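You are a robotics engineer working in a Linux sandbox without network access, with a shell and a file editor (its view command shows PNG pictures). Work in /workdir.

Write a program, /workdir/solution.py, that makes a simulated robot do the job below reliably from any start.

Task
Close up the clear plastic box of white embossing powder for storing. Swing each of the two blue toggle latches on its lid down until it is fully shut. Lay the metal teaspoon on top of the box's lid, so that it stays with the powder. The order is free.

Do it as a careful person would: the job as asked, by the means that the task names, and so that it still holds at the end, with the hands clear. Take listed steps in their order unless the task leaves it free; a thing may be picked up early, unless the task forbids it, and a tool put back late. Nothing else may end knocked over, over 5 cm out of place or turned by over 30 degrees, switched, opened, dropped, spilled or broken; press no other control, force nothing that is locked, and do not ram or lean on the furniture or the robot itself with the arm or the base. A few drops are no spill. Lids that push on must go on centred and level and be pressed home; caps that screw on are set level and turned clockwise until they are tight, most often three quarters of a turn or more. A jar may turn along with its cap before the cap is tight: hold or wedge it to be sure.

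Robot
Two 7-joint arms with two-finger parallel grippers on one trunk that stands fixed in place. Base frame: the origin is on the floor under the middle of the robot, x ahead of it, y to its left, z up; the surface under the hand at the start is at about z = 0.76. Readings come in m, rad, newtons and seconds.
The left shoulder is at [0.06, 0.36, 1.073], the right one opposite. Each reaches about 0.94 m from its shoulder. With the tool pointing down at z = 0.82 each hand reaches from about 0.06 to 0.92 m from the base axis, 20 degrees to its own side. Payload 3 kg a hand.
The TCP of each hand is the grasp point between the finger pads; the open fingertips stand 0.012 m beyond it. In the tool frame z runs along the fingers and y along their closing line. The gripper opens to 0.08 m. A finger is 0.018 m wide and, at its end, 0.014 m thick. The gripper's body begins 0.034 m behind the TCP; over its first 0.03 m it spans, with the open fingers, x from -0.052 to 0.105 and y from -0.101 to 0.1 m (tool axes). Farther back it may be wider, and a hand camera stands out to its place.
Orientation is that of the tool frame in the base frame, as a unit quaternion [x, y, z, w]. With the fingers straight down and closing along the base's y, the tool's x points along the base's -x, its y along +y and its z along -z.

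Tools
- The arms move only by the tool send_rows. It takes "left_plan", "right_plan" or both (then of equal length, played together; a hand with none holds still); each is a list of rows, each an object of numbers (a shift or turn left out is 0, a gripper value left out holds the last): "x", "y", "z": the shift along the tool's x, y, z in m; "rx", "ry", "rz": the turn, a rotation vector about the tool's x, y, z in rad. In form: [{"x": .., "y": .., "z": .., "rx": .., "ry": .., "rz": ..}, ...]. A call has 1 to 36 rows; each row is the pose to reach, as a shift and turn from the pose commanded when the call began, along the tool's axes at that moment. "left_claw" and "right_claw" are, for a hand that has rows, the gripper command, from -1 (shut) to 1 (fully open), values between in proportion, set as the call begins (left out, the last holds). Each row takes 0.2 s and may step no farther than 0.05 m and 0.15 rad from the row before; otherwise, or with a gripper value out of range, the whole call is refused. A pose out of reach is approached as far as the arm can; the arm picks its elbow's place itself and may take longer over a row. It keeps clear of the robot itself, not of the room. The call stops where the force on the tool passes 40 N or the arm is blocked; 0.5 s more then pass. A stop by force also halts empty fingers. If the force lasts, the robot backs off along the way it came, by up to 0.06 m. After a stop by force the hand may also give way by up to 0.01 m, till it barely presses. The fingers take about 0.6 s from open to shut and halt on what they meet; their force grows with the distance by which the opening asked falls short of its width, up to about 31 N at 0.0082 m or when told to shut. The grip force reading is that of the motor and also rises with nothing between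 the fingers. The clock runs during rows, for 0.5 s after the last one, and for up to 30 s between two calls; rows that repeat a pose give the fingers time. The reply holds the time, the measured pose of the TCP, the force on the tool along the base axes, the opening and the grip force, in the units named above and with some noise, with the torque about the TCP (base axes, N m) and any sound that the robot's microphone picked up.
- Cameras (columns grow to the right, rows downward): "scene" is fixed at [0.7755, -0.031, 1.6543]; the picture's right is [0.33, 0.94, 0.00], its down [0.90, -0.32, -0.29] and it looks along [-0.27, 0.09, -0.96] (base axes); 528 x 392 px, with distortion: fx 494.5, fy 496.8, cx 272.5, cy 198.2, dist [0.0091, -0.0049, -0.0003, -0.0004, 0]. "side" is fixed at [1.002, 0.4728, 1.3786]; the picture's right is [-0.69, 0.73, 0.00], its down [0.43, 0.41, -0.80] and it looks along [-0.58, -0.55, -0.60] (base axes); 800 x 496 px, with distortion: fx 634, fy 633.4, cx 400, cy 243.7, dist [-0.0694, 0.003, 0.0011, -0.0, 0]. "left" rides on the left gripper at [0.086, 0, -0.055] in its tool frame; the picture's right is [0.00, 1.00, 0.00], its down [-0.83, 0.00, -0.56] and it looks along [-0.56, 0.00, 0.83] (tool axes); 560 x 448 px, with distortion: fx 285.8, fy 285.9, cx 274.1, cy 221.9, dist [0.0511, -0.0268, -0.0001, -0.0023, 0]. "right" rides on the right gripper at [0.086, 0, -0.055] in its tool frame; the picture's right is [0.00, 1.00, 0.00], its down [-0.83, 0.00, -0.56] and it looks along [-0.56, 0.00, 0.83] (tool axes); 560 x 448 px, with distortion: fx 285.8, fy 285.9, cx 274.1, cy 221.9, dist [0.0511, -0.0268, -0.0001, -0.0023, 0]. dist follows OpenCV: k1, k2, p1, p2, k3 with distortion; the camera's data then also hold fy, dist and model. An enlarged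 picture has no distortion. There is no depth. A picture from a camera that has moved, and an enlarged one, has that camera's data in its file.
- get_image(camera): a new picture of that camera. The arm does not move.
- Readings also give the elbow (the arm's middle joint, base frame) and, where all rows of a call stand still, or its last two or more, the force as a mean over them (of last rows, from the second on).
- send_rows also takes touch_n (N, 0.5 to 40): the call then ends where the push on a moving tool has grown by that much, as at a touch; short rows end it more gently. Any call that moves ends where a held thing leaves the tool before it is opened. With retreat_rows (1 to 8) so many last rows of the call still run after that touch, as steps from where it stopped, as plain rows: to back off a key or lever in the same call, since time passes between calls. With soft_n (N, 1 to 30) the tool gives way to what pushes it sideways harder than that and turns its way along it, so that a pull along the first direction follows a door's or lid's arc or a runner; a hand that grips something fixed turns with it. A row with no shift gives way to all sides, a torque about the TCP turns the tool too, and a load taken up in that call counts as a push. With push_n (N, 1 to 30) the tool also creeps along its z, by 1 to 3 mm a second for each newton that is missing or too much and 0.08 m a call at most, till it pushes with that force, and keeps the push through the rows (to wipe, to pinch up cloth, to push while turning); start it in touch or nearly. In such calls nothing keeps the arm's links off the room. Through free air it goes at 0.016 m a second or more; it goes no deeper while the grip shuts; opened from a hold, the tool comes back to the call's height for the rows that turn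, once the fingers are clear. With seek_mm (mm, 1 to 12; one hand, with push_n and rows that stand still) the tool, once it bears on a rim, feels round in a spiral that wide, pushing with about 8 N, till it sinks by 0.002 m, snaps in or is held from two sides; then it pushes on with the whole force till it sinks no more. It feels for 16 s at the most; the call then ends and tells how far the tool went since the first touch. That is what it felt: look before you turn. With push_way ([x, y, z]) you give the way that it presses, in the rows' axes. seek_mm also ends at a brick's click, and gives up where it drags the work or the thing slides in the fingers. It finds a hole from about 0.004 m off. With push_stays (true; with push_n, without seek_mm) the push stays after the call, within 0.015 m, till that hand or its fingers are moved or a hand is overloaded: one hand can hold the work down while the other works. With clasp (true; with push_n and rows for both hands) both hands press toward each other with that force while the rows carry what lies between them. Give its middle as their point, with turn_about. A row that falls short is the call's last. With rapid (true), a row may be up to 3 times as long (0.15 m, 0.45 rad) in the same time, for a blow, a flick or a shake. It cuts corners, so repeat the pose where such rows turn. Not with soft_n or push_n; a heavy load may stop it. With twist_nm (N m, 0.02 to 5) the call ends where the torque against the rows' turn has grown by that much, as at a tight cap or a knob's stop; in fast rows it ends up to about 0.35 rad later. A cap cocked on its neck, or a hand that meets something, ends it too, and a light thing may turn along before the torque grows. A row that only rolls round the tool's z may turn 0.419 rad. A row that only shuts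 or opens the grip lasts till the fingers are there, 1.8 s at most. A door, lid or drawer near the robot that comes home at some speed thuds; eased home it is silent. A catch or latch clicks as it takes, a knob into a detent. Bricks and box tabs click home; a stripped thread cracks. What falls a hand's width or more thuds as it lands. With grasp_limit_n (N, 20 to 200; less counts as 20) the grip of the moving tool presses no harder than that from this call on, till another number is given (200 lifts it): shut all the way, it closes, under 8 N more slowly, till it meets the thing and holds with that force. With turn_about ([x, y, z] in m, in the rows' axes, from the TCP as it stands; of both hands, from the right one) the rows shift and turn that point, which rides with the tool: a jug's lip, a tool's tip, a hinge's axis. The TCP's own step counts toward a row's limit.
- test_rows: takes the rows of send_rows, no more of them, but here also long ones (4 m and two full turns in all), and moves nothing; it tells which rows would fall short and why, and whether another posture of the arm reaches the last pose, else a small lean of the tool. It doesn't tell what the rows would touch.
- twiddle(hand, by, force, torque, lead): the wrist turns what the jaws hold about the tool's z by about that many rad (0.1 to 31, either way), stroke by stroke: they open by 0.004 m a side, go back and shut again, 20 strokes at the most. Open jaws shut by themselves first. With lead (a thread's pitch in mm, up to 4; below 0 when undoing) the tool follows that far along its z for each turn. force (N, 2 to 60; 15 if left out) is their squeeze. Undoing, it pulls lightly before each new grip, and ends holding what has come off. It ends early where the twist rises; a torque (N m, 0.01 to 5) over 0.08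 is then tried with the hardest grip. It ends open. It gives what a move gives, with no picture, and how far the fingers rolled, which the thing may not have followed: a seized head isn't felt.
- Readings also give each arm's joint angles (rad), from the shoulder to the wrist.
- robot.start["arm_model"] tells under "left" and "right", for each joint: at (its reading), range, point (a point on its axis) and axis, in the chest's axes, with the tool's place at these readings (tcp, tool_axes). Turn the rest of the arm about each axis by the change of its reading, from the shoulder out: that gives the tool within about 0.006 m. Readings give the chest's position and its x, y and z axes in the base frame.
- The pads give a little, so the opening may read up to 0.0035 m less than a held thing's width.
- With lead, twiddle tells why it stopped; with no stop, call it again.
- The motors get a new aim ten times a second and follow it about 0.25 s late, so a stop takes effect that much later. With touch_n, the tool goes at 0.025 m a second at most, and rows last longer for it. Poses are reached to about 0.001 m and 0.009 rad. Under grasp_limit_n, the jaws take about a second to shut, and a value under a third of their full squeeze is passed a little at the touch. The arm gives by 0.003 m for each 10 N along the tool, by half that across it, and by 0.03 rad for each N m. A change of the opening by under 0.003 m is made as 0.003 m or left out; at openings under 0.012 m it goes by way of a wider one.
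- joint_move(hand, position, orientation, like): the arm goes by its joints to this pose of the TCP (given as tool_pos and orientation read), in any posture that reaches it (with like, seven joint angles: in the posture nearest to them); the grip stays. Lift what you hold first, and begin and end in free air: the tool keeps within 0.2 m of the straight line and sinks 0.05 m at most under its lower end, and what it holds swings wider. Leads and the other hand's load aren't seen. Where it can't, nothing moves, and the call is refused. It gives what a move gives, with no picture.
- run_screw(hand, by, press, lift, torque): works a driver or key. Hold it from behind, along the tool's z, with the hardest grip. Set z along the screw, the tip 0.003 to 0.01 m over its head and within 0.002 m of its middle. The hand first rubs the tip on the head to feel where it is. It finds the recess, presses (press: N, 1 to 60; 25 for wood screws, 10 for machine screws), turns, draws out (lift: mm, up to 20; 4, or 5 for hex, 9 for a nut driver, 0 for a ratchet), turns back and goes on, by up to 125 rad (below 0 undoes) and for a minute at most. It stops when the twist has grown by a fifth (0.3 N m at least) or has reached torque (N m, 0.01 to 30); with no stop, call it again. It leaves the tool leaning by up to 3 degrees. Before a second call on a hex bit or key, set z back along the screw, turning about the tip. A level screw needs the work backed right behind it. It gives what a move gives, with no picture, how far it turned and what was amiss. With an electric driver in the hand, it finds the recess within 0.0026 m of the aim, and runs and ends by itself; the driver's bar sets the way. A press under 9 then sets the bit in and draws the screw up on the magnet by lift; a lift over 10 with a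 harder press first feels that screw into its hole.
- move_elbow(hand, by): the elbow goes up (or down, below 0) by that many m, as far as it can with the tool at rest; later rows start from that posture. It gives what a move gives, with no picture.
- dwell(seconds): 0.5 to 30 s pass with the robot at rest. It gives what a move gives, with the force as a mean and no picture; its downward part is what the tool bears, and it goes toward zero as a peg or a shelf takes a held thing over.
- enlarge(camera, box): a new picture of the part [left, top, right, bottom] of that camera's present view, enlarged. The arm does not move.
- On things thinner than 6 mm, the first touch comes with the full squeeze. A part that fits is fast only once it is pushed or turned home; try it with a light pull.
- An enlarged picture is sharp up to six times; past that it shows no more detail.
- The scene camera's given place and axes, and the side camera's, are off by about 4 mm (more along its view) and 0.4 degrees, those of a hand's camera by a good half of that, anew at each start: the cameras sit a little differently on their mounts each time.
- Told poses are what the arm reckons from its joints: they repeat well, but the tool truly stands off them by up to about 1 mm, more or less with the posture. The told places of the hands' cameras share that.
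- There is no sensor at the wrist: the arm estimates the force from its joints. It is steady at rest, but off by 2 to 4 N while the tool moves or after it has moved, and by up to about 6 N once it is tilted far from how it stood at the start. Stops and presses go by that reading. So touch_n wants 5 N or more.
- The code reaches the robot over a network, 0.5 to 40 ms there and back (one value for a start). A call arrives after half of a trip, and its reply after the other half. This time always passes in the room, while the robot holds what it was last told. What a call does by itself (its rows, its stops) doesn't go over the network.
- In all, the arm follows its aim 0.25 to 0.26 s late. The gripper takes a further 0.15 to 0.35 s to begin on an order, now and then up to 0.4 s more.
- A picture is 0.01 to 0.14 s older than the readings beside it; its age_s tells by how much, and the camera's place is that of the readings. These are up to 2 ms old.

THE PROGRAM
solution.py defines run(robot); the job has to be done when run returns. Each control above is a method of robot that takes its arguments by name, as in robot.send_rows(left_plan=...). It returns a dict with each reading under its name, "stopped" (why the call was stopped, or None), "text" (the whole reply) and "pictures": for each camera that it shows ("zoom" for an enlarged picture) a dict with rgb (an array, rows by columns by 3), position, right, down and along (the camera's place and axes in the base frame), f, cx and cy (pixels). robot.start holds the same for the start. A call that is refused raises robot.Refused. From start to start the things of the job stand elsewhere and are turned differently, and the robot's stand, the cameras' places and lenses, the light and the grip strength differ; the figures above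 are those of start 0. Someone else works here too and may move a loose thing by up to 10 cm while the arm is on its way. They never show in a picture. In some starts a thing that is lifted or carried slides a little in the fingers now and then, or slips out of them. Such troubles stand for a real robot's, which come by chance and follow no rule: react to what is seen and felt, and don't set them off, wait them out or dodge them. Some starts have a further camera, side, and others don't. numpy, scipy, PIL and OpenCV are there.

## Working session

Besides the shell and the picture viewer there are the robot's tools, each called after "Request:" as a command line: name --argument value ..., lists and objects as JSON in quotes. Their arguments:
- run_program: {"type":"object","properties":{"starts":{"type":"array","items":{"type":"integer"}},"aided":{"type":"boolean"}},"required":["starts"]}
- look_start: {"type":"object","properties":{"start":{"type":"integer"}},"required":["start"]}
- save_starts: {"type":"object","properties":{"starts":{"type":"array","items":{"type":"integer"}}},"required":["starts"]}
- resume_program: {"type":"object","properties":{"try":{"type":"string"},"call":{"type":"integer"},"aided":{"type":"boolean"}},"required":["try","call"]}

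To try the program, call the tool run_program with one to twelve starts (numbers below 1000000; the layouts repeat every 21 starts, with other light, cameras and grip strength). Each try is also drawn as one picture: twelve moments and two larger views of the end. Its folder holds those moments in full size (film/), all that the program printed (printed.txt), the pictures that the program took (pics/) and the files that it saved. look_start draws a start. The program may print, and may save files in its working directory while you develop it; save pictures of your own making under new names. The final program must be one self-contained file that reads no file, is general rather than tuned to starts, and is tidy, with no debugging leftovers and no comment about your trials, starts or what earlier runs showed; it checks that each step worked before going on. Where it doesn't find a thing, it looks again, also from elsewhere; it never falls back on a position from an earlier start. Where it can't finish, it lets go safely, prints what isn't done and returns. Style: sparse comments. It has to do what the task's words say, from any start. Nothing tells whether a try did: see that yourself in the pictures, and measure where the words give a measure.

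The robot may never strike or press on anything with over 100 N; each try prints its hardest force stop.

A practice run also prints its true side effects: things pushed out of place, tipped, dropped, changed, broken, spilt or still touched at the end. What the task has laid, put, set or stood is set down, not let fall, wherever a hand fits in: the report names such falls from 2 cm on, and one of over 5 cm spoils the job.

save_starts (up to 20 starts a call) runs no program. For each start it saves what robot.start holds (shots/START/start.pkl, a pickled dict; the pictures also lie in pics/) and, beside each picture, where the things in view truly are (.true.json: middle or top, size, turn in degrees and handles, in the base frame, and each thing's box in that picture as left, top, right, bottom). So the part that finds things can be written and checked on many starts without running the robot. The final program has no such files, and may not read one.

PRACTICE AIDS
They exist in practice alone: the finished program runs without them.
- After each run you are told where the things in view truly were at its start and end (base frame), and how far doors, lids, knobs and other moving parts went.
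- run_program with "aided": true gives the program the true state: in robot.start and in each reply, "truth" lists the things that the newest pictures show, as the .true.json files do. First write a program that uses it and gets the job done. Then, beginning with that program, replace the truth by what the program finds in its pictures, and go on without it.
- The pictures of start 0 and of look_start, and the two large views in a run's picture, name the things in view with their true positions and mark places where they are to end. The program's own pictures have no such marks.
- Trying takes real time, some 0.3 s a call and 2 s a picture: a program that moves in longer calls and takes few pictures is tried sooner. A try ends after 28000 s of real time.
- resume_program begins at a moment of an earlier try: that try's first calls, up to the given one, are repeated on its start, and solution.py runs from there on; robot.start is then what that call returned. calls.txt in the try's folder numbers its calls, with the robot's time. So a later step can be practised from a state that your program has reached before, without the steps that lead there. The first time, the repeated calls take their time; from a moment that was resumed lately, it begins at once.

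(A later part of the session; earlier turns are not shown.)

Request:
run_program --starts '[18,41,3]' --aided true

```text
start 18: the program ran to its end; ended at 960 s after 634 calls; force stops 0; side effects: none; picture: runs/025_start18/film.png
truly, at the start (base frame, m): right powder box latch middle [0.774, -0.119, 0.821], turned to 100.0 degrees (shut 0.0, open 100.0); left powder box latch middle [0.687, 0.054, 0.821], turned to 100.0 degrees (shut 0.0, open 100.0); teaspoon middle [0.436, -0.228, 0.767], turned 47.0 degrees; powder box lid middle [0.731, -0.033, 0.815], turned -63.0 degrees; large clear stamp middle [0.645, -0.255, 0.769], turned -82.0 degrees; heat tool switch middle [0.728, -0.327, 0.792], turned to -0.0 degrees (shut 0.0, open -22.0); heat tool middle [0.762, -0.35, 0.792], turned 10.0 degrees; cross-lock tweezers middle [0.807, -0.44, 0.77], turned -6.0 degrees; tweezer arm middle [0.789, -0.447, 0.768], turned to -0.0 degrees (shut 0.0, open 4.0); powder tray middle [0.715, 0.22, 0.77], turned -4.0 degrees; wire stand middle [0.827, -0.339, 0.773], turned to -0.0 degrees (shut 0.0, open 62.0); anti-static powder brush middle [0.792, -0.181, 0.778], turned 13.0 degrees; craft mat middle [0.8, -0.2, 0.761], turned -90.0 degrees; embossing powder box middle [0.731, -0.033, 0.789], turned -63.0 degrees; scrap paper middle [0.725, 0.37, 0.76], its own corners [[0.648, 0.419, 0.76], [0.654, 0.314, 0.76], [0.802, 0.321, 0.76], [0.796, 0.426, 0.76]], 100% lying open; brush cap middle [0.798, -0.127, 0.774], turned 13.0 degrees
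truly, at the end (base frame, m): right powder box latch middle [0.768, -0.115, 0.811], turned to -0.0 degrees (shut 0.0, open 100.0); left powder box latch middle [0.678, 0.046, 0.811], turned to -0.0 degrees (shut 0.0, open 100.0); teaspoon middle [0.658, 0.035, 0.827], turned -93.0 degrees; powder box lid middle [0.723, -0.035, 0.815], turned -61.0 degrees; piece of twine middle [0.59, 0.468, 0.761]; dust cloth middle [0.715, 0.545, 0.761], its own corners [[0.642, 0.63, 0.761], [0.629, 0.473, 0.764], [0.785, 0.46, 0.764], [0.799, 0.617, 0.762]], 100% lying open; heat tool switch middle [0.728, -0.327, 0.792], turned to -0.0 degrees (shut 0.0, open -22.0); scrap paper middle [0.725, 0.37, 0.76], its own corners [[0.648, 0.419, 0.76], [0.654, 0.314, 0.76], [0.802, 0.321, 0.76], [0.796, 0.426, 0.76]], 100% lying open; heat tool middle [0.762, -0.349, 0.792], turned 10.0 degrees; large clear stamp middle [0.645, -0.255, 0.769], turned -82.0 degrees; tweezer arm middle [0.789, -0.447, 0.768], turned to -0.0 degrees (shut 0.0, open 4.0); cross-lock tweezers middle [0.807, -0.44, 0.77], turned -6.0 degrees; gel pen middle [0.654, -0.774, 0.764], turned -92.0 degrees; powder tray middle [0.715, 0.22, 0.77], turned -4.0 degrees; heat tool cord middle [0.818, -0.604, 0.768]; gift box lid middle [0.86, 0.56, 0.794], turned -82.0 degrees
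truly, parts that move: right powder box latch turns from 0 (shut) to 100 (open) degrees: 100 at the start, -0 to 100 on the way, -0 at the end; left powder box latch turns from 0 (shut) to 100 (open) degrees: 100 at the start, -0 to 100 on the way, -0 at the end; heat tool switch turns from 0 (shut) to -22 (open) degrees: -0 at the start, -0 to -0 on the way, -0 at the end; tweezer arm turns from 0 (shut) to 4 (open) degrees: -0 at the start, -0 to -0 on the way, -0 at the end; wire stand turns from 0 (shut) to 62 (open) degrees: -0 at the start, -0 to -0 on the way, -0 at the end
drop [-0.095 -0.036] 29 -> [-0.139  0.024] z0.769 yaw -82 tilt 13 box [-1.  0.]
Setback: the spoon slipped out.
Setback: the spoon is not where it was.
Setback: the spoon slipped out.
Setback: the spoon is not where it was.
Setback: the spoon is not where it was.
  -> OK 152s [ 0.01 -0.  ] z0.827 yaw 0 tilt 176 box [-1. -1.]
drop [-0.007 -0.089] -17 -> [-0.03  -0.126] z0.771 yaw 3 tilt 176 box [-1. -1.]
Setback: the spoon slipped out.
Setback: the spoon is not where it was.
Setback: the spoon slipped out.
Setback: the spoon is not where it was.
  -> OK 82s [-0.     0.002] z0.827 yaw 0 tilt 176 box [-1.  0.]
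drop [-0.097 -0.049] -15 -> [-0.092 -0.051] z0.827 yaw -18 tilt 176 box [-1.  0.]
Setback: the spoon slipped out.
Setback: the spoon is not where it was.
Setback: the spoon slipped out.
Setback: the spoon is not where it was.
Setback: the spoon slipped out.
  -> OK 109s [ 0.015 -0.006] z0.827 yaw -1 tilt 176 box [-6. -3.]
Setback: the spoon slipped out.
  swept -> [-0.163 -0.031] z0.771 yaw -22 tilt 176 box [-6. -3.]
Setback: the spoon seemed to lie against the box.
drop [-0.11  -0.037] -29 -> [-0.092 -0.034] z0.827 yaw -31 tilt 176 box [-6. -3.]
Setback: the spoon slipped out.
Setback: the spoon is not where it was.
Setback: the spoon is not where it was.
Setback: a hand fell short of its goal.
Setback: the spoon is not where it was.
Setback: the spoon is not where it was.
  swept -> [-0.098 -0.024] z0.827 yaw -31 tilt 176 box [2. 7.]
Setback: the spoon seemed to lie against the box.
Setback: the spoon is not where it was.
Setback: a hand fell short of its goal.
Setback: the spoon is not where it was.
Setback: the spoon is not where it was.
Setback: the spoon is not where it was.
Setback: the spoon is not where it was.
Setback: the spoon is not where it was.
Setback: the spoon is not where it was.
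Setback: the spoon is not where it was.
Setback: the spoon is not where it was.
Setback: the spoon is not where it was.
Setback: the spoon is not where it was.
Setback: the spoon is not where it was.
Setback: a hand fell short of its goal.
Setback: the spoon is not where it was.
  -> FAILED 24 attempts failed 600s [-0.094 -0.035] z0.827 yaw -30 tilt 176 box [-9. -2.]

start 41: the program ran to its end; ended at 567 s after 387 calls; force stops 0; side effects: none; picture: runs/025_start41/film.png
truly, at the start (base frame, m): right powder box latch middle [0.774, -0.069, 0.821], turned to 100.0 degrees (shut 0.0, open 100.0); left powder box latch middle [0.687, 0.104, 0.821], turned to 100.0 degrees (shut 0.0, open 100.0); teaspoon middle [0.434, -0.086, 0.767], turned 43.0 degrees; powder box lid middle [0.731, 0.017, 0.815], turned -63.0 degrees; large clear stamp middle [0.645, -0.205, 0.769], turned -82.0 degrees; heat tool switch middle [0.728, -0.277, 0.792], turned to -0.0 degrees (shut 0.0, open -22.0); heat tool middle [0.762, -0.3, 0.792], turned 10.0 degrees; powder tray middle [0.715, 0.27, 0.77], turned -4.0 degrees; anti-static powder brush middle [0.792, -0.131, 0.778], turned 13.0 degrees; craft mat middle [0.8, -0.15, 0.761], turned -90.0 degrees; wire stand middle [0.827, -0.289, 0.773], turned to -0.0 degrees (shut 0.0, open 62.0); scrap paper middle [0.725, 0.42, 0.76], its own corners [[0.648, 0.469, 0.76], [0.654, 0.364, 0.76], [0.802, 0.371, 0.76], [0.796, 0.476, 0.76]], 100% lying open; cross-lock tweezers middle [0.807, -0.39, 0.77], turned -6.0 degrees; brush cap middle [0.798, -0.077, 0.774], turned 13.0 degrees; tweezer arm middle [0.789, -0.397, 0.768], turned to -0.0 degrees (shut 0.0, open 4.0); embossing powder box middle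 [0.731, 0.017, 0.789], turned -63.0 degrees
truly, at the end (base frame, m): right powder box latch middle [0.78, -0.066, 0.811], turned to -0.0 degrees (shut 0.0, open 100.0); left powder box latch middle [0.699, 0.101, 0.811], turned to -0.0 degrees (shut 0.0, open 100.0); teaspoon middle [0.737, 0.018, 0.826], turned 115.0 degrees; powder box lid middle [0.74, 0.018, 0.815], turned -64.0 degrees; piece of twine middle [0.59, 0.518, 0.761]; scrap paper middle [0.725, 0.42, 0.76], its own corners [[0.648, 0.469, 0.76], [0.654, 0.364, 0.76], [0.802, 0.371, 0.76], [0.796, 0.476, 0.76]], 100% lying open; dust cloth middle [0.715, 0.595, 0.761], its own corners [[0.642, 0.68, 0.761], [0.629, 0.523, 0.764], [0.785, 0.51, 0.764], [0.799, 0.667, 0.762]], 100% lying open; heat tool switch middle [0.728, -0.277, 0.792], turned to -0.0 degrees (shut 0.0, open -22.0); heat tool middle [0.762, -0.3, 0.792], turned 10.0 degrees; gel pen middle [0.654, -0.724, 0.764], turned -92.0 degrees; tweezer arm middle [0.789, -0.397, 0.768], turned to -0.0 degrees (shut 0.0, open 4.0); powder tray middle [0.715, 0.27, 0.77], turned -4.0 degrees; cross-lock tweezers middle [0.807, -0.391, 0.77], turned -6.0 degrees; large clear stamp middle [0.645, -0.205, 0.769], turned -82.0 degrees; heat tool cord middle [0.818, -0.554, 0.768]; gift box lid middle [0.86, 0.61, 0.794], turned -82.0 degrees
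truly, parts that move: right powder box latch turns from 0 (shut) to 100 (open) degrees: 100 at the start, -0 to 100 on the way, -0 at the end; left powder box latch turns from 0 (shut) to 100 (open) degrees: 100 at the start, -0 to 100 on the way, -0 at the end; heat tool switch turns from 0 (shut) to -22 (open) degrees: -0 at the start, -0 to -0 on the way, -0 at the end; wire stand turns from 0 (shut) to 62 (open) degrees: -0 at the start, -0 to -0 on the way, -0 at the end; tweezer arm turns from 0 (shut) to 4 (open) degrees: -0 at the start, -0 to -0 on the way, -0 at the end
Setback: the spoon slipped out.
drop [-0.061 -0.082] 27 -> [-0.054 -0.09 ] z0.770 yaw 15 tilt 0 box [-0. -0.]
Setback: the spoon slipped out.
  swept -> [-0.202 -0.091] z0.768 yaw 18 tilt 2 box [-0. -0.]
Setback: the spoon seemed to lie against the box.
Setback: the spoon could not be set on the lid.
  -> OK 217s [ 0.002 -0.001] z0.826 yaw -1 tilt 0 box [-0. -0.]
Setback: the spoon slipped out.
Setback: the spoon is not where it was.
drop [-0.101 -0.043] -9 -> [-0.082 -0.072] z0.770 yaw -35 tilt 5 box [-0. -0.]
Setback: the spoon slipped out.
  swept -> [-0.139 -0.102] z0.769 yaw -47 tilt 13 box [-0. -0.]
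Setback: the spoon seemed to lie against the box.
  -> OK 128s [ 0.002 -0.002] z0.826 yaw -1 tilt 13 box [-0. -0.]
drop [-0.043 -0.087] 16 -> [-0.037 -0.092] z0.770 yaw 2 tilt 5 box [-0. -0.]
Setback: the spoon slipped out.
Setback: the fingers did not get down beside the spoon.
Setback: the fingers did not get down beside the spoon.
  swept -> [-0.04  -0.095] z0.770 yaw 5 tilt 5 box [ 3. -0.]
Setback: the spoon seemed to lie against the box.
Setback: the spoon slipped out.
Setback: the spoon is not where it was.
  -> OK 149s [0.003 0.002] z0.826 yaw -3 tilt 13 box [ 3. -0.]
drop [-0.109 -0.024] 19 -> [-0.12   0.023] z0.770 yaw 65 tilt 5 box [ 3. -0.]
Setback: the spoon slipped out.
Setback: the spoon is not where it was.
  -> OK 57s [0.002 0.006] z0.826 yaw -2 tilt 5 box [9. 1.]

start 3: the program ran to its end; ended at 899 s after 515 calls; force stops 0; side effects: spoon was dropped, not set down; teaspoon was let fall 7 cm into its place; picture: runs/025_start3/film.png
truly, at the start (base frame, m): right powder box latch middle [0.724, -0.069, 0.821], turned to 100.0 degrees (shut 0.0, open 100.0); left powder box latch middle [0.637, 0.103, 0.821], turned to 100.0 degrees (shut 0.0, open 100.0); teaspoon middle [0.297, 0.21, 0.767], turned 137.0 degrees; powder box lid middle [0.681, 0.017, 0.815], turned -63.0 degrees; large clear stamp middle [0.595, -0.205, 0.769], turned -82.0 degrees; heat tool switch middle [0.678, -0.277, 0.792], turned to -0.0 degrees (shut 0.0, open -22.0); heat tool middle [0.712, -0.3, 0.792], turned 10.0 degrees; powder tray middle [0.665, 0.27, 0.77], turned -4.0 degrees; anti-static powder brush middle [0.742, -0.131, 0.778], turned 13.0 degrees; craft mat middle [0.75, -0.15, 0.761], turned -90.0 degrees; wire stand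 middle [0.777, -0.289, 0.773], turned to -0.0 degrees (shut 0.0, open 62.0); cross-lock tweezers middle [0.757, -0.391, 0.77], turned -6.0 degrees; brush cap middle [0.748, -0.077, 0.774], turned 13.0 degrees; tweezer arm middle [0.739, -0.397, 0.768], turned to -0.0 degrees (shut 0.0, open 4.0); scrap paper middle [0.675, 0.42, 0.76], its own corners [[0.598, 0.468, 0.76], [0.604, 0.364, 0.76], [0.752, 0.371, 0.76], [0.746, 0.476, 0.76]], 100% lying open; embossing powder box middle [0.681, 0.017, 0.789], turned -63.0 degrees
truly, at the end (base frame, m): right powder box latch middle [0.727, -0.064, 0.811], turned to -0.0 degrees (shut 0.0, open 100.0); left powder box latch middle [0.644, 0.102, 0.811], turned to -0.0 degrees (shut 0.0, open 100.0); teaspoon middle [0.565, 0.083, 0.77], turned 45.0 degrees; powder box lid middle [0.686, 0.019, 0.815], turned -64.0 degrees; piece of twine middle [0.541, 0.518, 0.761]; scrap paper middle [0.675, 0.42, 0.76], its own corners [[0.598, 0.468, 0.76], [0.604, 0.364, 0.76], [0.752, 0.371, 0.76], [0.746, 0.476, 0.76]], 100% lying open; dust cloth middle [0.665, 0.595, 0.761], its own corners [[0.592, 0.68, 0.761], [0.579, 0.523, 0.764], [0.735, 0.509, 0.764], [0.749, 0.667, 0.762]], 100% lying open; heat tool switch middle [0.678, -0.277, 0.792], turned to -0.0 degrees (shut 0.0, open -22.0); heat tool middle [0.712, -0.3, 0.792], turned 10.0 degrees; tweezer arm middle [0.739, -0.397, 0.768], turned to -0.0 degrees (shut 0.0, open 4.0); cross-lock tweezers middle [0.757, -0.391, 0.77], turned -6.0 degrees; powder tray middle [0.665, 0.27, 0.77], turned -4.0 degrees; gel pen middle [0.603, -0.725, 0.764], turned -92.0 degrees; heat tool cord middle [0.768, -0.554, 0.768]; large clear stamp middle [0.595, -0.205, 0.769],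 turned -82.0 degrees; gift box lid middle [0.81, 0.61, 0.794], turned -82.0 degrees
truly, parts that move: right powder box latch turns from 0 (shut) to 100 (open) degrees: 100 at the start, -0 to 100 on the way, -0 at the end; left powder box latch turns from 0 (shut) to 100 (open) degrees: 100 at the start, -0 to 100 on the way, -0 at the end; heat tool switch turns from 0 (shut) to -22 (open) degrees: -0 at the start, -0 to -0 on the way, -0 at the end; wire stand turns from 0 (shut) to 62 (open) degrees: -0 at the start, -0 to -0 on the way, -0 at the end; tweezer arm turns from 0 (shut) to 4 (open) degrees: -0 at the start, -0 to -0 on the way, -0 at the end
[-0.111 -0.074] z0.770 yaw -72 tilt 18 box [6. 2.]
Setback: the spoon seemed to lie against the box.
  swept -> [-0.111 -0.074] z0.770 yaw -72 tilt 18 box [6. 2.]
Setback: the spoon seemed to lie against the box.
  swept -> [-0.111 -0.074] z0.770 yaw -72 tilt 18 box [6. 2.]
Setback: the spoon seemed to lie against the box.
  swept -> [-0.111 -0.074] z0.770 yaw -72 tilt 18 box [6. 2.]
Setback: the spoon seemed to lie against the box.
  swept -> [-0.111 -0.074] z0.770 yaw -72 tilt 18 box [6. 2.]
Setback: the spoon seemed to lie against the box.
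  swept -> [-0.111 -0.074] z0.770 yaw -72 tilt 18 box [6. 2.]
Setback: the spoon seemed to lie against the box.
  swept -> [-0.111 -0.074] z0.770 yaw -72 tilt 18 box [6. 2.]
Setback: the spoon seemed to lie against the box.
  swept -> [-0.111 -0.074] z0.770 yaw -72 tilt 18 box [6. 2.]
Setback: the spoon seemed to lie against the box.
  swept -> [-0.111 -0.074] z0.770 yaw -72 tilt 18 box [6. 2.]
Setback: the spoon seemed to lie against the box.
  swept -> [-0.111 -0.074] z0.770 yaw -72 tilt 18 box [6. 2.]
Setback: the spoon seemed to lie against the box.
  swept -> [-0.111 -0.074] z0.770 yaw -72 tilt 18 box [6. 2.]
Setback: the spoon seemed to lie against the box.
  swept -> [-0.111 -0.074] z0.770 yaw -72 tilt 18 box [6. 2.]
Setback: the spoon seemed to lie against the box.
  swept -> [-0.111 -0.074] z0.770 yaw -72 tilt 18 box [6. 2.]
Setback: the spoon seemed to lie against the box.
Setback: the spoon is not in sight.
  swept -> [-0.111 -0.074] z0.770 yaw -72 tilt 18 box [6. 2.]
Setback: the spoon seemed to lie against the box.
Setback: the spoon is not in sight.
  swept -> [-0.111 -0.074] z0.770 yaw -72 tilt 18 box [6. 2.]
Setback: the spoon seemed to lie against the box.
  swept -> [-0.111 -0.074] z0.770 yaw -72 tilt 18 box [6. 2.]
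Setback: the spoon seemed to lie against the box.
  swept -> [-0.111 -0.074] z0.770 yaw -72 tilt 18 box [6. 2.]
Setback: the spoon seemed to lie against the box.
  swept -> [-0.111 -0.074] z0.770 yaw -72 tilt 18 box [6. 2.]
Setback: the spoon seemed to lie against the box.
  swept -> [-0.111 -0.074] z0.770 yaw -72 tilt 18 box [6. 2.]
Setback: the spoon seemed to lie against the box.
  swept -> [-0.111 -0.074] z0.770 yaw -72 tilt 18 box [6. 2.]
Setback: the spoon seemed to lie against the box.
  swept -> [-0.111 -0.074] z0.770 yaw -72 tilt 18 box [6. 2.]
Setback: the spoon seemed to lie against the box.
  -> FAILED 24 attempts failed 811s [-0.111 -0.074] z0.770 yaw -72 tilt 18 box [6. 2.]
```

```bash
cd /workdir/runs; tac 025_start18/log.txt | awk '/test drop/{exit} {print}' | tac | grep -v "^look\|^move.*'claw': 1\|^move t=[0-9.]* {} \|^  find_spoons  2" | cut -c1-150 | sed -n 1,40p; echo; grep -A3 "TEST" 025_start3/log.txt | tail -8 | cut -c1-330; grep -B12 "could not be set" 025_start41/log.txt | grep -v "^look" | cut -c1-150 | tail -9
```

```text
SETBACK the spoon slipped out
reaches {'left': (-93, array([-0.1225, -0.2179,  0.    ]))} True
  find_spoons (0.6612 0.0443 0.8188 -94.5 s0.85) 0.8s
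move t=438.8 {'claw': -0.5} l [0.6606 0.0512 0.9055] err [0.3 0.3 0.2] w0.0208 F[-0.6  0.4  0.5]  
  fit_spoon (0.6610 0.0479 0.8188 -94.4 s0.77) 0.0s
move t=442.0 {'step': 0.004, 'touch': 8} l [0.6605 0.0507 0.8537] err [ 0.2 -0.2 -0.6] w0.0208 F[-3.1 -1.9  0.2]  
move t=444.0 {'step': 0.002, 'touch': 8} l [0.6607 0.0508 0.842 ] err [ 0.4 -0.1  0.7] w0.0208 F[-1.6  0.1  0.8]  
move t=446.1 {'step': 0.0007, 'touch': 6} l [0.6599 0.0514 0.8368] err [-0.4  0.5 -0. ] w0.0208 F[-2.2  0.1  0.9]  
  fit_spoon (0.6594 0.0446 0.8188 -101.6 s0.25) 0.1s
SETBACK the spoon is not where it was
  find_spoons (0.6588 0.0305 0.8188 -92.5 s0.86) 1.7s
reaches {'left': (-93, array([-0.1222, -0.2181,  0.    ]))} True
  find_spoons (0.6611 0.0444 0.8188 -94.7 s0.86) 0.9s
move t=458.5 {'claw': -0.5} l [0.66   0.0515 0.905 ] err [-0.2  0.4 -0.3] w0.0205 F[-1.6 -0.7  0.6]  
  fit_spoon (0.6613 0.0479 0.8188 -94.3 s0.76) 0.1s
move t=461.7 {'step': 0.004, 'touch': 8} l [0.6596 0.0515 0.8548] err [-0.6  0.4  0.5] w0.0205 F[-1.7 -0.8 -0.1]  
move t=463.6 {'step': 0.002, 'touch': 8} l [0.6605 0.0514 0.8414] err [0.3 0.3 0.1] w0.0205 F[-1.1 -0.8  2.1]  
move t=465.6 {'step': 0.0007, 'touch': 6} l [0.6605 0.0514 0.837 ] err [0.3 0.3 0.2] w0.0205 F[-2.7  0.6  1.9]  
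  fit_spoon (0.6613 0.0427 0.8188 -94.2 s0.27) 0.0s
SETBACK the spoon is not where it was
reaches {'left': (85, array([0.1303, 0.2134, 0.    ]))} True
  find_spoons (0.6584 0.0384 0.8188 -95.1 s0.83) 0.7s
move t=475.7 {'claw': -0.5} l [0.6575 0.045  0.9055] err [ 0. -0.  0.] w0.0203 F[-0.9 -0.5 -1.6]  
  fit_spoon (0.6589 0.0378 0.8188 -95.3 s0.78) 0.0s
move t=478.9 {'step': 0.004, 'touch': 8} l [0.6575 0.0448 0.854 ] err [ 0.  -0.2 -0.5] w0.0203 F[-2.1 -0.3  0. ]  
move t=480.9 {'step': 0.002, 'touch': 8} l [0.6575 0.0449 0.8417] err [ 0.  -0.1  0.2] w0.0203 F[-1.1 -1.3 -0.3]  
move t=482.8 {'step': 0.0007, 'touch': 6} l [0.6576 0.045  0.8365] err [ 0.1 -0.  -0.5] w0.0203 F[-2.4 -0.4  0.6]  
  fit_spoon (0.6580 0.0370 0.8188 -95.7 s0.77) 0.0s
move t=483.8 {'claw': -1} l [0.6577 0.045  0.8367] err [0.1 0.  0.2] w0.0052 F[-2.4 -0.4  1. ]  
SETBACK a hand fell short of its goal
move t=488.8 {'step': 0.025} l [ 0.7183 -0.0178  0.8656] err [-15.9  16.8   0.1] w0.0055 F[-3.2  0.7  0.7]  
move t=493.7 {'step': 0.025} l [0.6574 0.0449 0.9257] err [-0.1 -0.1  0.2] w0.0055 F[-1.2 -0.4 -0.7]  
move t=497.8 {'step': 0.004, 'touch': 8} l [0.6572 0.0453 0.8548] err [-0.3  0.3  0.3] w0.0055 F[-2.  -0.1  1.1]  
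move t=499.9 {'step': 0.002, 'touch': 8} l [0.6578 0.0446 0.8411] err [ 0.3 -0.4 -0.4] w0.0055 F[-0.8  0.3  0.3]  
move t=501.6 {'step': 0.0007, 'touch': 6} l [0.6576 0.045  0.8373] err [ 0.1 -0.   0.3] w0.0055 F[-1.5  0.  -0.8]  
move t=502.8 {'claw': -0.5} l [0.6576 0.0453 0.8364] err [ 0.   0.3 -0.9] w0.0195 F[-2.2 -0.1  0.3]  
move t=504.1 {'step': 0.01} l [0.6578 0.0453 0.8676] err [0.2 0.  1.2] w0.0195 F[-0.2  0.3 -0.8]  
  find_boxes (0.7239 -0.0426 0.8110 -63.1 s0.86) 0.3s
SETBACK a hand fell short of its goal
reaches {'left': (-95, array([-0.1326, -0.2119,  0.    ]))} True

look scene
--
   TEST ['right_plan'] right hand would fall short: row 9, 10, 11 (row 9: the arm is stretched; short by 0.012 m and 0.035 rad; another posture of the arm reaches the last pose)
reaches {'right': (117, array([0. , 0.6, 0. ]))} False
   TEST ['left_plan'] left hand would fall short: row 8, 9 (row 8: joint 7 at its end (1 is at the shoulder); short by 0.001 m and 0.157 rad; another posture of the arm reaches the last pose)
reaches {'left': (117, array([0. , 0.6, 0. ]))} False
SETBACK the spoon seemed to lie against the box
SETBACK 24 attempts failed
move t=167.8 {'step': 0.004, 'touch': 8} l [0.559  0.1552 0.7918] err [ 0.  -0.5 -0.2] w0.0047 F[-2.  -0.1 -0.4]  
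move t=169.8 {'step': 0.002, 'touch': 8} l [0.5587 0.1556 0.7791] err [-0.3 -0.1  0.1] w0.0047 F[-1.7  0.1  0. ]  
move t=171.7 {'step': 0.0007, 'touch': 6} l [0.5588 0.1557 0.7745] err [-0.2  0.   0. ] w0.0047 F[-1.9  0.2  0.3]  
move t=172.8 {'claw': -0.5} l [0.5588 0.1556 0.7745] err [ 0.  -0.1  0. ] w0.0199 F[-1.8  0.1  0.6]  
move t=174.1 {'step': 0.01} l [0.5588 0.1561 0.8042] err [ 0.   0.5 -0.3] w0.0199 F[ 0.2 -0.8  0.2]  
move t=175.2 {} l [0.5588 0.1559 0.8903] err [ 0.  -0.2  0.3] w0.0199 F[-1.8  0.6 -0.5]  
move t=177.6 {'claw': 1} l [0.5006 0.4805 0.9998] err [ 0.6  0.5 -0.2] w0.0800 F[-1.  -1.3 -1. ] r [ 0.5    -0.4809  0.9997] err [ 0.  -0.9 -0.3] w0.0
  find_boxes (0.7240 0.0175 0.8150 -63.4 s0.97) 0.3s
SETBACK the spoon could not be set on the lid
```

```bash
cd /workdir/dev; cat build.sh; wc -l main.py; sed -n 1,400p main.py
```

```text
#!/bin/sh
cd /workdir/dev
if [ "$1" = final ]; then cp main.py ../solution.py; else cat main.py devtail.py $1 > ../solution.py; fi
764 main.py
"""Shuts both latches of the embossing powder box, then lays the teaspoon on its lid."""
from itertools import cycle
from typing import NamedTuple

import cv2
import numpy as np
from scipy.optimize import minimize
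from scipy.spatial.transform import Rotation

ATTEMPTS = 24
UP = np.array([0.0, 0.0, 1.0])
TABLE_Z = 0.76
TABLE_MIDDLE, TABLE_HALF = np.array([0.56, 0.0, TABLE_Z]), (0.42, 0.7)

SIDE = {"left": 1, "right": -1}
SHOULDER = {"left": np.array([0.06, 0.36]), "right": np.array([0.06, -0.36])}
FINGERTIP, HALF_FINGER = 0.012, 0.009
TRAVEL_Z, VIEWING_Z = 0.89, 1.0
# Spots (x, y) for the left hand; the right hand's mirror them.
PARKING, SURVEY = (0.5, 0.48), ((0.42, 0.45), (0.42, 0.15), (0.68, 0.15), (0.68, 0.45))
# Outline (y, z; mm) of an open finger on its camera-side face: the black pad and the grey bone behind it.
FINGER_PAD = [(40.1, 7), (49.4, 7), (49.4, -6.2), (48.4, -6.2), (39.6, -14.9), (36.6, -12.5), (36.6, -1)]
FINGER_BONE = [(49.4, 7), (53.1, 7), (53.1, -7), (57.1, -13), (45.1, -20), (39.6, -14.9), (48.4, -6.2), (49.4, -6.2)]

# The box, about the middle of its lid's top.
LID_HEIGHT, LID_HALF = 0.059, np.array([0.092, 0.07])
GASKET_HALF, GASKET_CORNER, GASKET_DEPTH = np.array([0.087, 0.063]), 0.016, 0.0035
HINGE_REACH, HINGE_DEPTH, LATCH_HALF_WIDTH = 0.0905, 0.001, 0.043
# Flange, plate and hook of a shut latch about its hinge: (outward, sideways, up) ranges in mm.
LATCH_PARTS = [((0.5, 5.3), (-43, 43), (-1.8, -0.3)), ((4.3, 5.5), (-43, 43), (-16.8, -0.3)),
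               ((-0.8, 4.5), (-28, 28), (-17, -14.8))]

# The spoon, about the spot under its middle, with the bowl ahead.
SPOON_HALF, SPOON_RISE, BOWL_START, GRASP_SPOT = 0.07, 0.009, 0.022, -0.004
HANDLE_WIDTHS = (0.0035, 0.009)


class Setback(Exception):
    """A step didn't work. hint is where to look next for the thing, if that is known."""

    def __init__(self, why, hint=None):
        super().__init__(why)
        self.hint = hint


# Geometry

def level(angle):
    return np.array([np.cos(angle), np.sin(angle), 0.0])


def wrap(angle, period=2 * np.pi):
    return (angle + period / 2) % period - period / 2


def grid(origin, half, step):
    """Level points about origin, by rows of y and columns of x."""
    x, y = (np.arange(-round(h / step), round(h / step) + 1) * step for h in half)
    return origin + x[None, :, None] * level(0) + y[:, None, None] * level(np.pi / 2)


class Place(NamedTuple):
    """Where a thing lies: its middle, the direction of its length, and how well it matched."""
    middle: np.ndarray
    yaw: float
    score: float = 0.0

    def axes(self):
        return np.array([level(self.yaw), level(self.yaw + np.pi / 2), UP])

    def points(self, local):
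        return self.middle + np.asarray(local) @ self.axes()

    def covers(self, points, half):
        return bool((np.abs((points - self.middle) @ self.axes().T)[..., :2] < half).all())

    def near(self, other, distance):
        """Whether the two lie within distance of each other, and are turned about as little."""
        return (np.linalg.norm((self.middle - other.middle)[:2]) < distance
                and abs(wrap(self.yaw - other.yaw, np.pi)) < 10 * distance)


# Vision

def colour_cast(picture):
    """The tint of a picture whose lightest things, such as the table, are white."""
    pixels = np.asarray(picture["rgb"], np.float32)[..., :3].reshape(-1, 3)
    pixels = pixels[pixels.max(1) < 250] + 1
    light = pixels[pixels.min(1) >= np.percentile(pixels.min(1), 85)]
    return np.median(light / light.mean(1, keepdims=True), 0)


class View:
    """A white-balanced picture and its camera."""

    def __init__(self, picture, cast):
        self.rgb = np.asarray(picture["rgb"], np.float32)[..., :3] / cast
        self.position = np.array(picture["position"], float)
        self.axes = np.column_stack([picture[k] for k in ("right", "down", "along")]).astype(float)
        self.focal = np.array([picture["f"], picture.get("fy", picture["f"])], float)
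        self.centre = np.array([picture["cx"], picture["cy"]], float)
        self.dist = np.zeros(5) if picture.get("dist") is None else np.array(picture["dist"], float)
        self.clear = np.ones(self.rgb.shape[:2], np.uint8)

    def project(self, points):
        """Pixels of points; those behind the camera or far outside its view land off the picture."""
        local = (np.asarray(points, float) - self.position) @ self.axes
        depth = np.maximum(local[..., 2], 1e-4)
        x, y = local[..., 0] / depth, local[..., 1] / depth
        k1, k2, p1, p2, k3 = self.dist
        r2 = x * x + y * y
        gain = 1 + r2 * (k1 + r2 * (k2 + r2 * k3))
        bent = np.stack([x * gain + 2 * p1 * x * y + p2 * (r2 + 2 * x * x),
                         y * gain + 2 * p2 * x * y + p1 * (r2 + 2 * y * y)], -1)
        return np.where((r2 < 2.5)[..., None], bent * self.focal + self.centre, -1e3)

    def silhouette(self, *solids):
        """The pixels covered by convex solids, each given by its corners."""
        drawn = np.zeros(self.clear.shape, np.uint8)
        for corners in solids:
            cv2.fillConvexPoly(drawn, cv2.convexHull(np.int32(np.round(self.project(corners) * 16))), 1, shift=4)
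        return drawn > 0

    def hide_fingers(self, tcp, frame, opening):
        outline = ((-0.005, 0.013), (0.016, 0.013), (-0.005, -0.016), (0.005, -0.034), (0.032, -0.027))
        fingers = np.array([[(x, side * (opening / 2 + y), z) for x in (-0.01, 0.01) for y, z in outline]
                            for side in (-1, 1)])
        self.clear[self.silhouette(*(tcp + fingers @ frame.T))] = 0

    def sample(self, image, points):
        """The image's values at a grid of points, and which of them are in sight."""
        pixels = self.project(points).astype(np.float32)
        return (cv2.remap(image, pixels, None, cv2.INTER_LINEAR, borderMode=cv2.BORDER_REPLICATE),
                cv2.remap(self.clear, pixels, None, cv2.INTER_NEAREST) > 0)

    def top_view(self, image, points, step):
        """Like sample, smoothed so that a coarse grid misses no thin line."""
        nearest = max(self.position[2] - points[0, 0, 2], 0.05)
        return self.sample(cv2.GaussianBlur(image, (0, 0), max(0.4 * step * self.focal[0] / nearest, 0.3)), points)

    def violet(self):
        red, green, blue = np.moveaxis(self.rgb, -1, 0)
        return np.clip((blue - green - 0.6 * np.abs(green - red)) / (blue + 15), 0, 1)


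def correlation(a, b):
    a, b = a - a.mean(), b - b.mean()
    return float(a @ b / (np.linalg.norm(a) * np.linalg.norm(b) + 1e-9))


def climb(score, start, steps):
    """The local maximum of score near start, as (argument, value)."""
    start, steps = np.asarray(start, float), np.asarray(steps)
    simplex = np.vstack([np.zeros(len(start)), np.eye(len(start))])
    found = minimize(lambda q: -score(start + q * steps), simplex[0], method="Nelder-Mead",
                     options={"initial_simplex": simplex, "xatol": 0.03, "fatol": 1e-3, "maxfev": 400})
    return start + found.x * steps, -found.fun


def best_matches(layer, plane, pattern, radius, period, count):
    """The places where pattern(along, across), turned any way, best matches a top view of the plane."""
    spots = grid(np.zeros(3), (radius, radius), plane[0, 1, 0] - plane[0, 0, 0])
    padded = np.pad(np.float32(layer), len(spots) // 2)
    best, best_yaw = np.full(layer.shape, -1.0), np.zeros(layer.shape)
    for yaw in np.arange(0, period, np.radians(4)):
        shape, window = pattern(spots @ level(yaw), spots @ level(yaw + np.pi / 2))
        window = window / window.sum()
        shape = shape - (shape * window).sum()
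        kernel = shape * window / np.sqrt((shape ** 2 * window).sum())
        product, mean, square = (cv2.matchTemplate(image, np.float32(weights), cv2.TM_CCORR) for image, weights in
                                 ((padded, kernel), (padded, window), (padded ** 2, window)))
        score = product / np.sqrt(np.maximum(square - mean ** 2, 0) + 0.01)
        best_yaw[score > best] = yaw
        best = np.maximum(best, score)
    places = []
    for _ in range(count):
        at = np.unravel_index(best.argmax(), best.shape)
        places.append(Place(plane[at], best_yaw[at], best[at]))
        best[np.linalg.norm(plane - plane[at], axis=-1) < 0.04] = -1
    return places


def ranked(places, least):
    return sorted((place for place in places if place.score >= least), key=lambda place: -place.score)


def mount_error(view, tcp, frame):
    """How far a hand's camera sits off its told place (in its own axes), from where it shows the open fingers."""
    spots = [(y, z) for y in np.arange(36, 60, 0.7) for z in np.arange(-20, 9, 0.7)]
    depth = np.array([[cv2.pointPolygonTest(np.float32(outline), spot, True) for spot in spots]
                      for outline in (FINGER_PAD, FINGER_BONE)])
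    on_finger = depth.max(0) > 0
    pattern = np.tile(np.clip(depth[1] - depth[0], -1, 1)[on_finger], 2)
    points = np.array([[(9, side * y, z) for y, z in np.array(spots)[on_finger]] for side in (-1, 1)])
    points = tcp + points / 1000 @ frame.T
    shade = np.log(view.rgb.mean(-1) + 20)

    def match(shift):
        return correlation(view.sample(shade, points - view.axes @ shift)[0].ravel(), pattern)

    sideways, ahead = np.arange(-0.006, 0.0061, 0.002), np.arange(-0.012, 0.0121, 0.004)
    first = max(((a, b, c) for a in sideways for b in sideways for c in ahead), key=match)
    shift, score = climb(match, first, 0.001)
    return shift if score > 0.8 else np.zeros(3)


def gasket_distance(along, across):
    beyond = np.abs(np.stack([along, across], -1)) - (GASKET_HALF - GASKET_CORNER)
    return np.linalg.norm(np.maximum(beyond, 0), axis=-1) + np.minimum(beyond.max(-1), 0) - GASKET_CORNER


def lid_pattern(along, across):
    distance = gasket_distance(along, across)
    latch = (np.abs(across) < LATCH_HALF_WIDTH) & (distance > 0) & (np.abs(along) > GASKET_HALF[0])
    shape = np.maximum(np.exp(-0.5 * (distance / 0.003) ** 2), latch)
    return shape, (distance > -0.03) & (distance < np.where(latch, 0.006, 0.012))


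def fit_box(view, guess):
    """The lid's top near a guess, scored by how well the violet gasket under it fits."""
    spots = grid(-GASKET_DEPTH * UP, GASKET_HALF + 0.012, 0.0013).reshape(-1, 3)
    distance = gasket_distance(spots[:, 0], spots[:, 1])
    band = (np.abs(distance) < 0.006) & (np.abs(spots[:, 1]) > LATCH_HALF_WIDTH + 0.004)
    spots, ridge = spots[band][None], np.exp(-0.5 * (distance[band] / 0.002) ** 2)
    violet = np.minimum(view.violet(), 0.35)

    def match(pose):
        values, seen = view.sample(violet, Place(pose[:3], pose[3]).points(spots))
        return correlation(values[seen], ridge[seen[0]]) if seen.mean() > 0.6 else 0.0

    pose, score = climb(match, [*guess.middle, guess.yaw], [0.002, 0.002, 0.002, 0.02])
    return Place(pose[:3], wrap(pose[3], np.pi), score)


def find_boxes(view, around=None):
    """What looks like the box, best first, anywhere on the table or around a place."""
    step = 0.003
    middle, half = (TABLE_MIDDLE, TABLE_HALF) if around is None else (around.middle, (0.2, 0.2))
    plane = grid(np.array([*middle[:2], TABLE_Z + LID_HEIGHT]), half, step)
    violet, seen = view.top_view(view.violet(), plane - GASKET_DEPTH * UP, step)
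    guesses = best_matches(np.minimum(violet / 0.2, 1) * seen, plane, lid_pattern, 0.12, np.pi, 2)
    return ranked((fit_box(view, guess) for guess in guesses), 0.5 if around is None else 0.65)


def latch_is_shut(view, box, outward):
    """Whether the blue patch at the box's outward end looks more like a shut latch than one at any other angle."""
    hinge = box.middle + HINGE_REACH * outward - HINGE_DEPTH * UP
    axes = np.array([outward, np.cross(UP, outward), UP])
    sweep, *parts = (np.array([(r, s, z) for r in rs for s in ss for z in zs]) / 1000 @ axes
                     for rs, ss, zs in [((-6, 20), (-50, 50), (-20, 10))] + LATCH_PARTS)
    blue = (view.violet() > 0.38) & view.silhouette(hinge + sweep)

    def overlap(angle):
        swing = Rotation.from_rotvec(-np.radians(angle) * axes[1])
        drawn = (view.silhouette(*(hinge + shift * outward + swing.apply(part) for part in parts))
                 for shift in np.linspace(-0.001, 0.001, 5))
        return max(np.count_nonzero(shape & blue) / max(np.count_nonzero(shape | blue), 1) for shape in drawn)

    return overlap(0) > max(0.7, *(overlap(angle) for angle in range(10, 101, 10)))


def spoon_distance(along, across):
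    bowl = (np.hypot((along - 0.0455) / 0.0235, across / 0.0145) - 1) * 0.016
    half_width = np.interp(along, [-0.06, 0.015], [0.004, 0.002])
    return np.minimum(bowl, np.hypot(np.maximum(np.abs(along + 0.021) - 0.046, 0), across) - half_width)


def spoon_pattern(along, across):
    distance = spoon_distance(along, across)
    return np.clip(0.8 - distance / 0.003, 0, 1), (distance < 0.014) * np.where(along < BOWL_START, 1.0, 0.5)


def steel(view, plane):
    """A top view by millimetres, how steel-like (grey, glinting, unlike the ground) each spot is, and what is seen."""
    top, seen = view.top_view(view.rgb, plane, 0.001)
    ground = cv2.medianBlur(np.uint8(np.clip(top, 0, 255)), 45)
    apart = np.abs(np.log((np.minimum(top, 255) + 25) / (ground + np.float32(25)))).max(-1)
    shade = np.log(top.mean(-1) + 25)
    glint = cv2.GaussianBlur(np.abs(shade - cv2.GaussianBlur(shade, (0, 0), 1.2)), (0, 0), 0.8)
    grey = np.clip(2.2 - 10 * np.ptp(top, axis=-1) / (top.max(-1) + 15), 0, 1)
    layer = grey * (0.4 * np.minimum(apart / 0.35, 1) + 0.6 * np.minimum(glint / 0.045, 1))
    layer = cv2.morphologyEx(layer, cv2.MORPH_CLOSE, cv2.getStructuringElement(cv2.MORPH_ELLIPSE, (7, 7)))
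    return top, layer * seen, seen


def fit_spoon(view, guess, share_seen=0.6):
    """The spoon near a guess, scored by its shape and marked down for what a steel spoon wouldn't show."""
    around = grid(np.zeros(3), (0.11, 0.05), 0.001)
    around[..., 2] = np.interp(around[..., 0], [-SPOON_HALF, 0.015], [0.004, 0.012])
    top, layer, seen = steel(view, guess.points(around))
    spots = grid(np.zeros(3), (0.09, 0.03), 0.001)
    along, across = spots[..., 0], spots[..., 1]
    shape, window = spoon_pattern(along, across)

    def warp(image, pose):
        cells = (Place(np.array([*pose[:2], 0]), pose[2]).points(spots) - around[0, 0])[..., :2] * 1000
        return cv2.remap(np.float32(image), np.float32(cells), None, cv2.INTER_LINEAR)

    def match(pose):
        used = (window > 0) & (warp(seen, pose) > 0.9)
        return correlation(warp(layer, pose)[used], shape[used]) if used[window > 0].mean() > share_seen else 0.0

    pose, score = climb(match, np.zeros(3), [0.002, 0.001, 0.02])
    bright, layer, distance = warp(top, pose).mean(-1), warp(layer, pose), spoon_distance(along, across)
    shade = np.log(bright + 25)
    bowl, handle = (distance < 0) & (along > BOWL_START), (distance < 0) & (along < BOWL_START)
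    left, right = (np.median(shade[(distance > 0.005) & (distance < 0.012) & (side * across > 0)]) for side in (1, -1))
    faults = [0.55 - layer[bowl].mean(), 0.4 - layer[handle].mean(),
              0.55 - np.median(bright[bowl]) / np.median(view.rgb),
              2 * (abs(shade[bowl & (distance < -0.003)].std() - 0.22) - 0.08),
              0.5 * (abs(left - right) - 0.25)]
    return Place(guess.points([*pose[:2], 0]), wrap(guess.yaw + pose[2]), score - np.maximum(faults, 0).sum())


def spoons_on(view, middle, half, count):
    plane = grid(middle, half, 0.001)
    layer = cv2.blur(steel(view, plane + SPOON_RISE * UP)[1], (3, 3))
    guesses = best_matches(layer[::2, ::2], plane[::2, ::2], spoon_pattern, 0.086, 2 * np.pi, count)
    return [fit_spoon(view, guess) for guess in guesses]


def find_spoons(view, box, around=None):
    """What looks like the spoon, best first: on the lid, and anywhere on the table or around a place."""
    middle, half = (TABLE_MIDDLE, TABLE_HALF) if around is None else (around.middle, (0.2, 0.2))
    on_table = spoons_on(view, np.array([*middle[:2], TABLE_Z]), half, 8 if around is None else 4)
    on_lid = spoons_on(view, box.middle, LID_HALF + 0.02, 3)

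    def behind_lid(spoon):
        sight = view.position - spoon.middle
        return box.covers(spoon.middle + sight * (box.middle[2] - spoon.middle[2]) / sight[2], LID_HALF)

    return ranked([spoon for spoon in on_table if not behind_lid(spoon)]
                  + [spoon for spoon in on_lid if box.covers(spoon.middle, LID_HALF + 0.015)], 0.64)


# Motion

def down_frame(heading):
    """The tool pointing down, its camera looking along heading."""
    return np.column_stack([-level(heading), level(heading + np.pi / 2), -UP])


def easy_heading(hand, position, heading, period=2 * np.pi):
    """The heading, give or take whole periods, that lies nearest to the middle of the wrist's range."""
    x, y = position[:2] - SHOULDER[hand]
    middle = np.arctan2(y, x) - SIDE[hand] * np.pi / 4
    return middle + wrap(heading - middle, period)


class Stand(NamedTuple):
    """A hand's TCP, its heading, and its lean from straight down as a turn in its own axes."""
    position: np.ndarray
    heading: float
    lean: np.ndarray = np.zeros(3)

    def frame(self):
        return down_frame(self.heading) @ Rotation.from_rotvec(self.lean).as_matrix()

    def shifted(self, by):
        return self._replace(position=self.position + by)


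def aloft(hand, spot, heading):
    return Stand(np.array([spot[0], SIDE[hand] * spot[1], VIEWING_Z]), SIDE[hand] * heading)


class Rig:
    """The robot with its hands pointing down. Goals are {hand: Stand}."""

    def __init__(self, robot):
        self.robot, self.reading = robot, robot.start
        pictures = robot.start["pictures"]
        self.casts = {camera: colour_cast(picture) for camera, picture in pictures.items()}
        self.first_views = {camera: View(picture, self.casts[camera]) for camera, picture in pictures.items()}
        self.mount = {hand: mount_error(self.first_views[hand], *self.pose(hand)) for hand in SIDE}
        self.winding = {hand: easy_heading(hand, self.pose(hand)[0], 0.0) for hand in SIDE}

    def pose(self, hand):
        return (np.array(self.reading[hand + "_tool_pos"], float),
                Rotation.from_quat(self.reading[hand + "_orientation"]).as_matrix())

    def stand(self, hand):
        position, frame = self.pose(hand)
        x, y = self.reading[hand + "_orientation"][:2]
        heading = self.winding[hand] + wrap(2 * np.arctan2(-x, y) - self.winding[hand])
        return Stand(position, heading, Rotation.from_matrix(down_frame(heading).T @ frame).as_rotvec())

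    def holds_handle(self, hand):
        return HANDLE_WIDTHS[0] < self.reading[hand + "_grip_width"] < HANDLE_WIDTHS[1]

    def look(self, camera):
        view = View(self.robot.get_image(camera=camera)["pictures"][camera], self.casts[camera])
        if camera in SIDE:
            view.position += view.axes @ self.mount[camera]
            view.hide_fingers(*self.pose(camera), self.reading[camera + "_grip_width"])
        return view

    def line(self, hand, goal, shares):
        """Stands at these shares of the straight way to a goal."""
        start = self.stand(hand)
```

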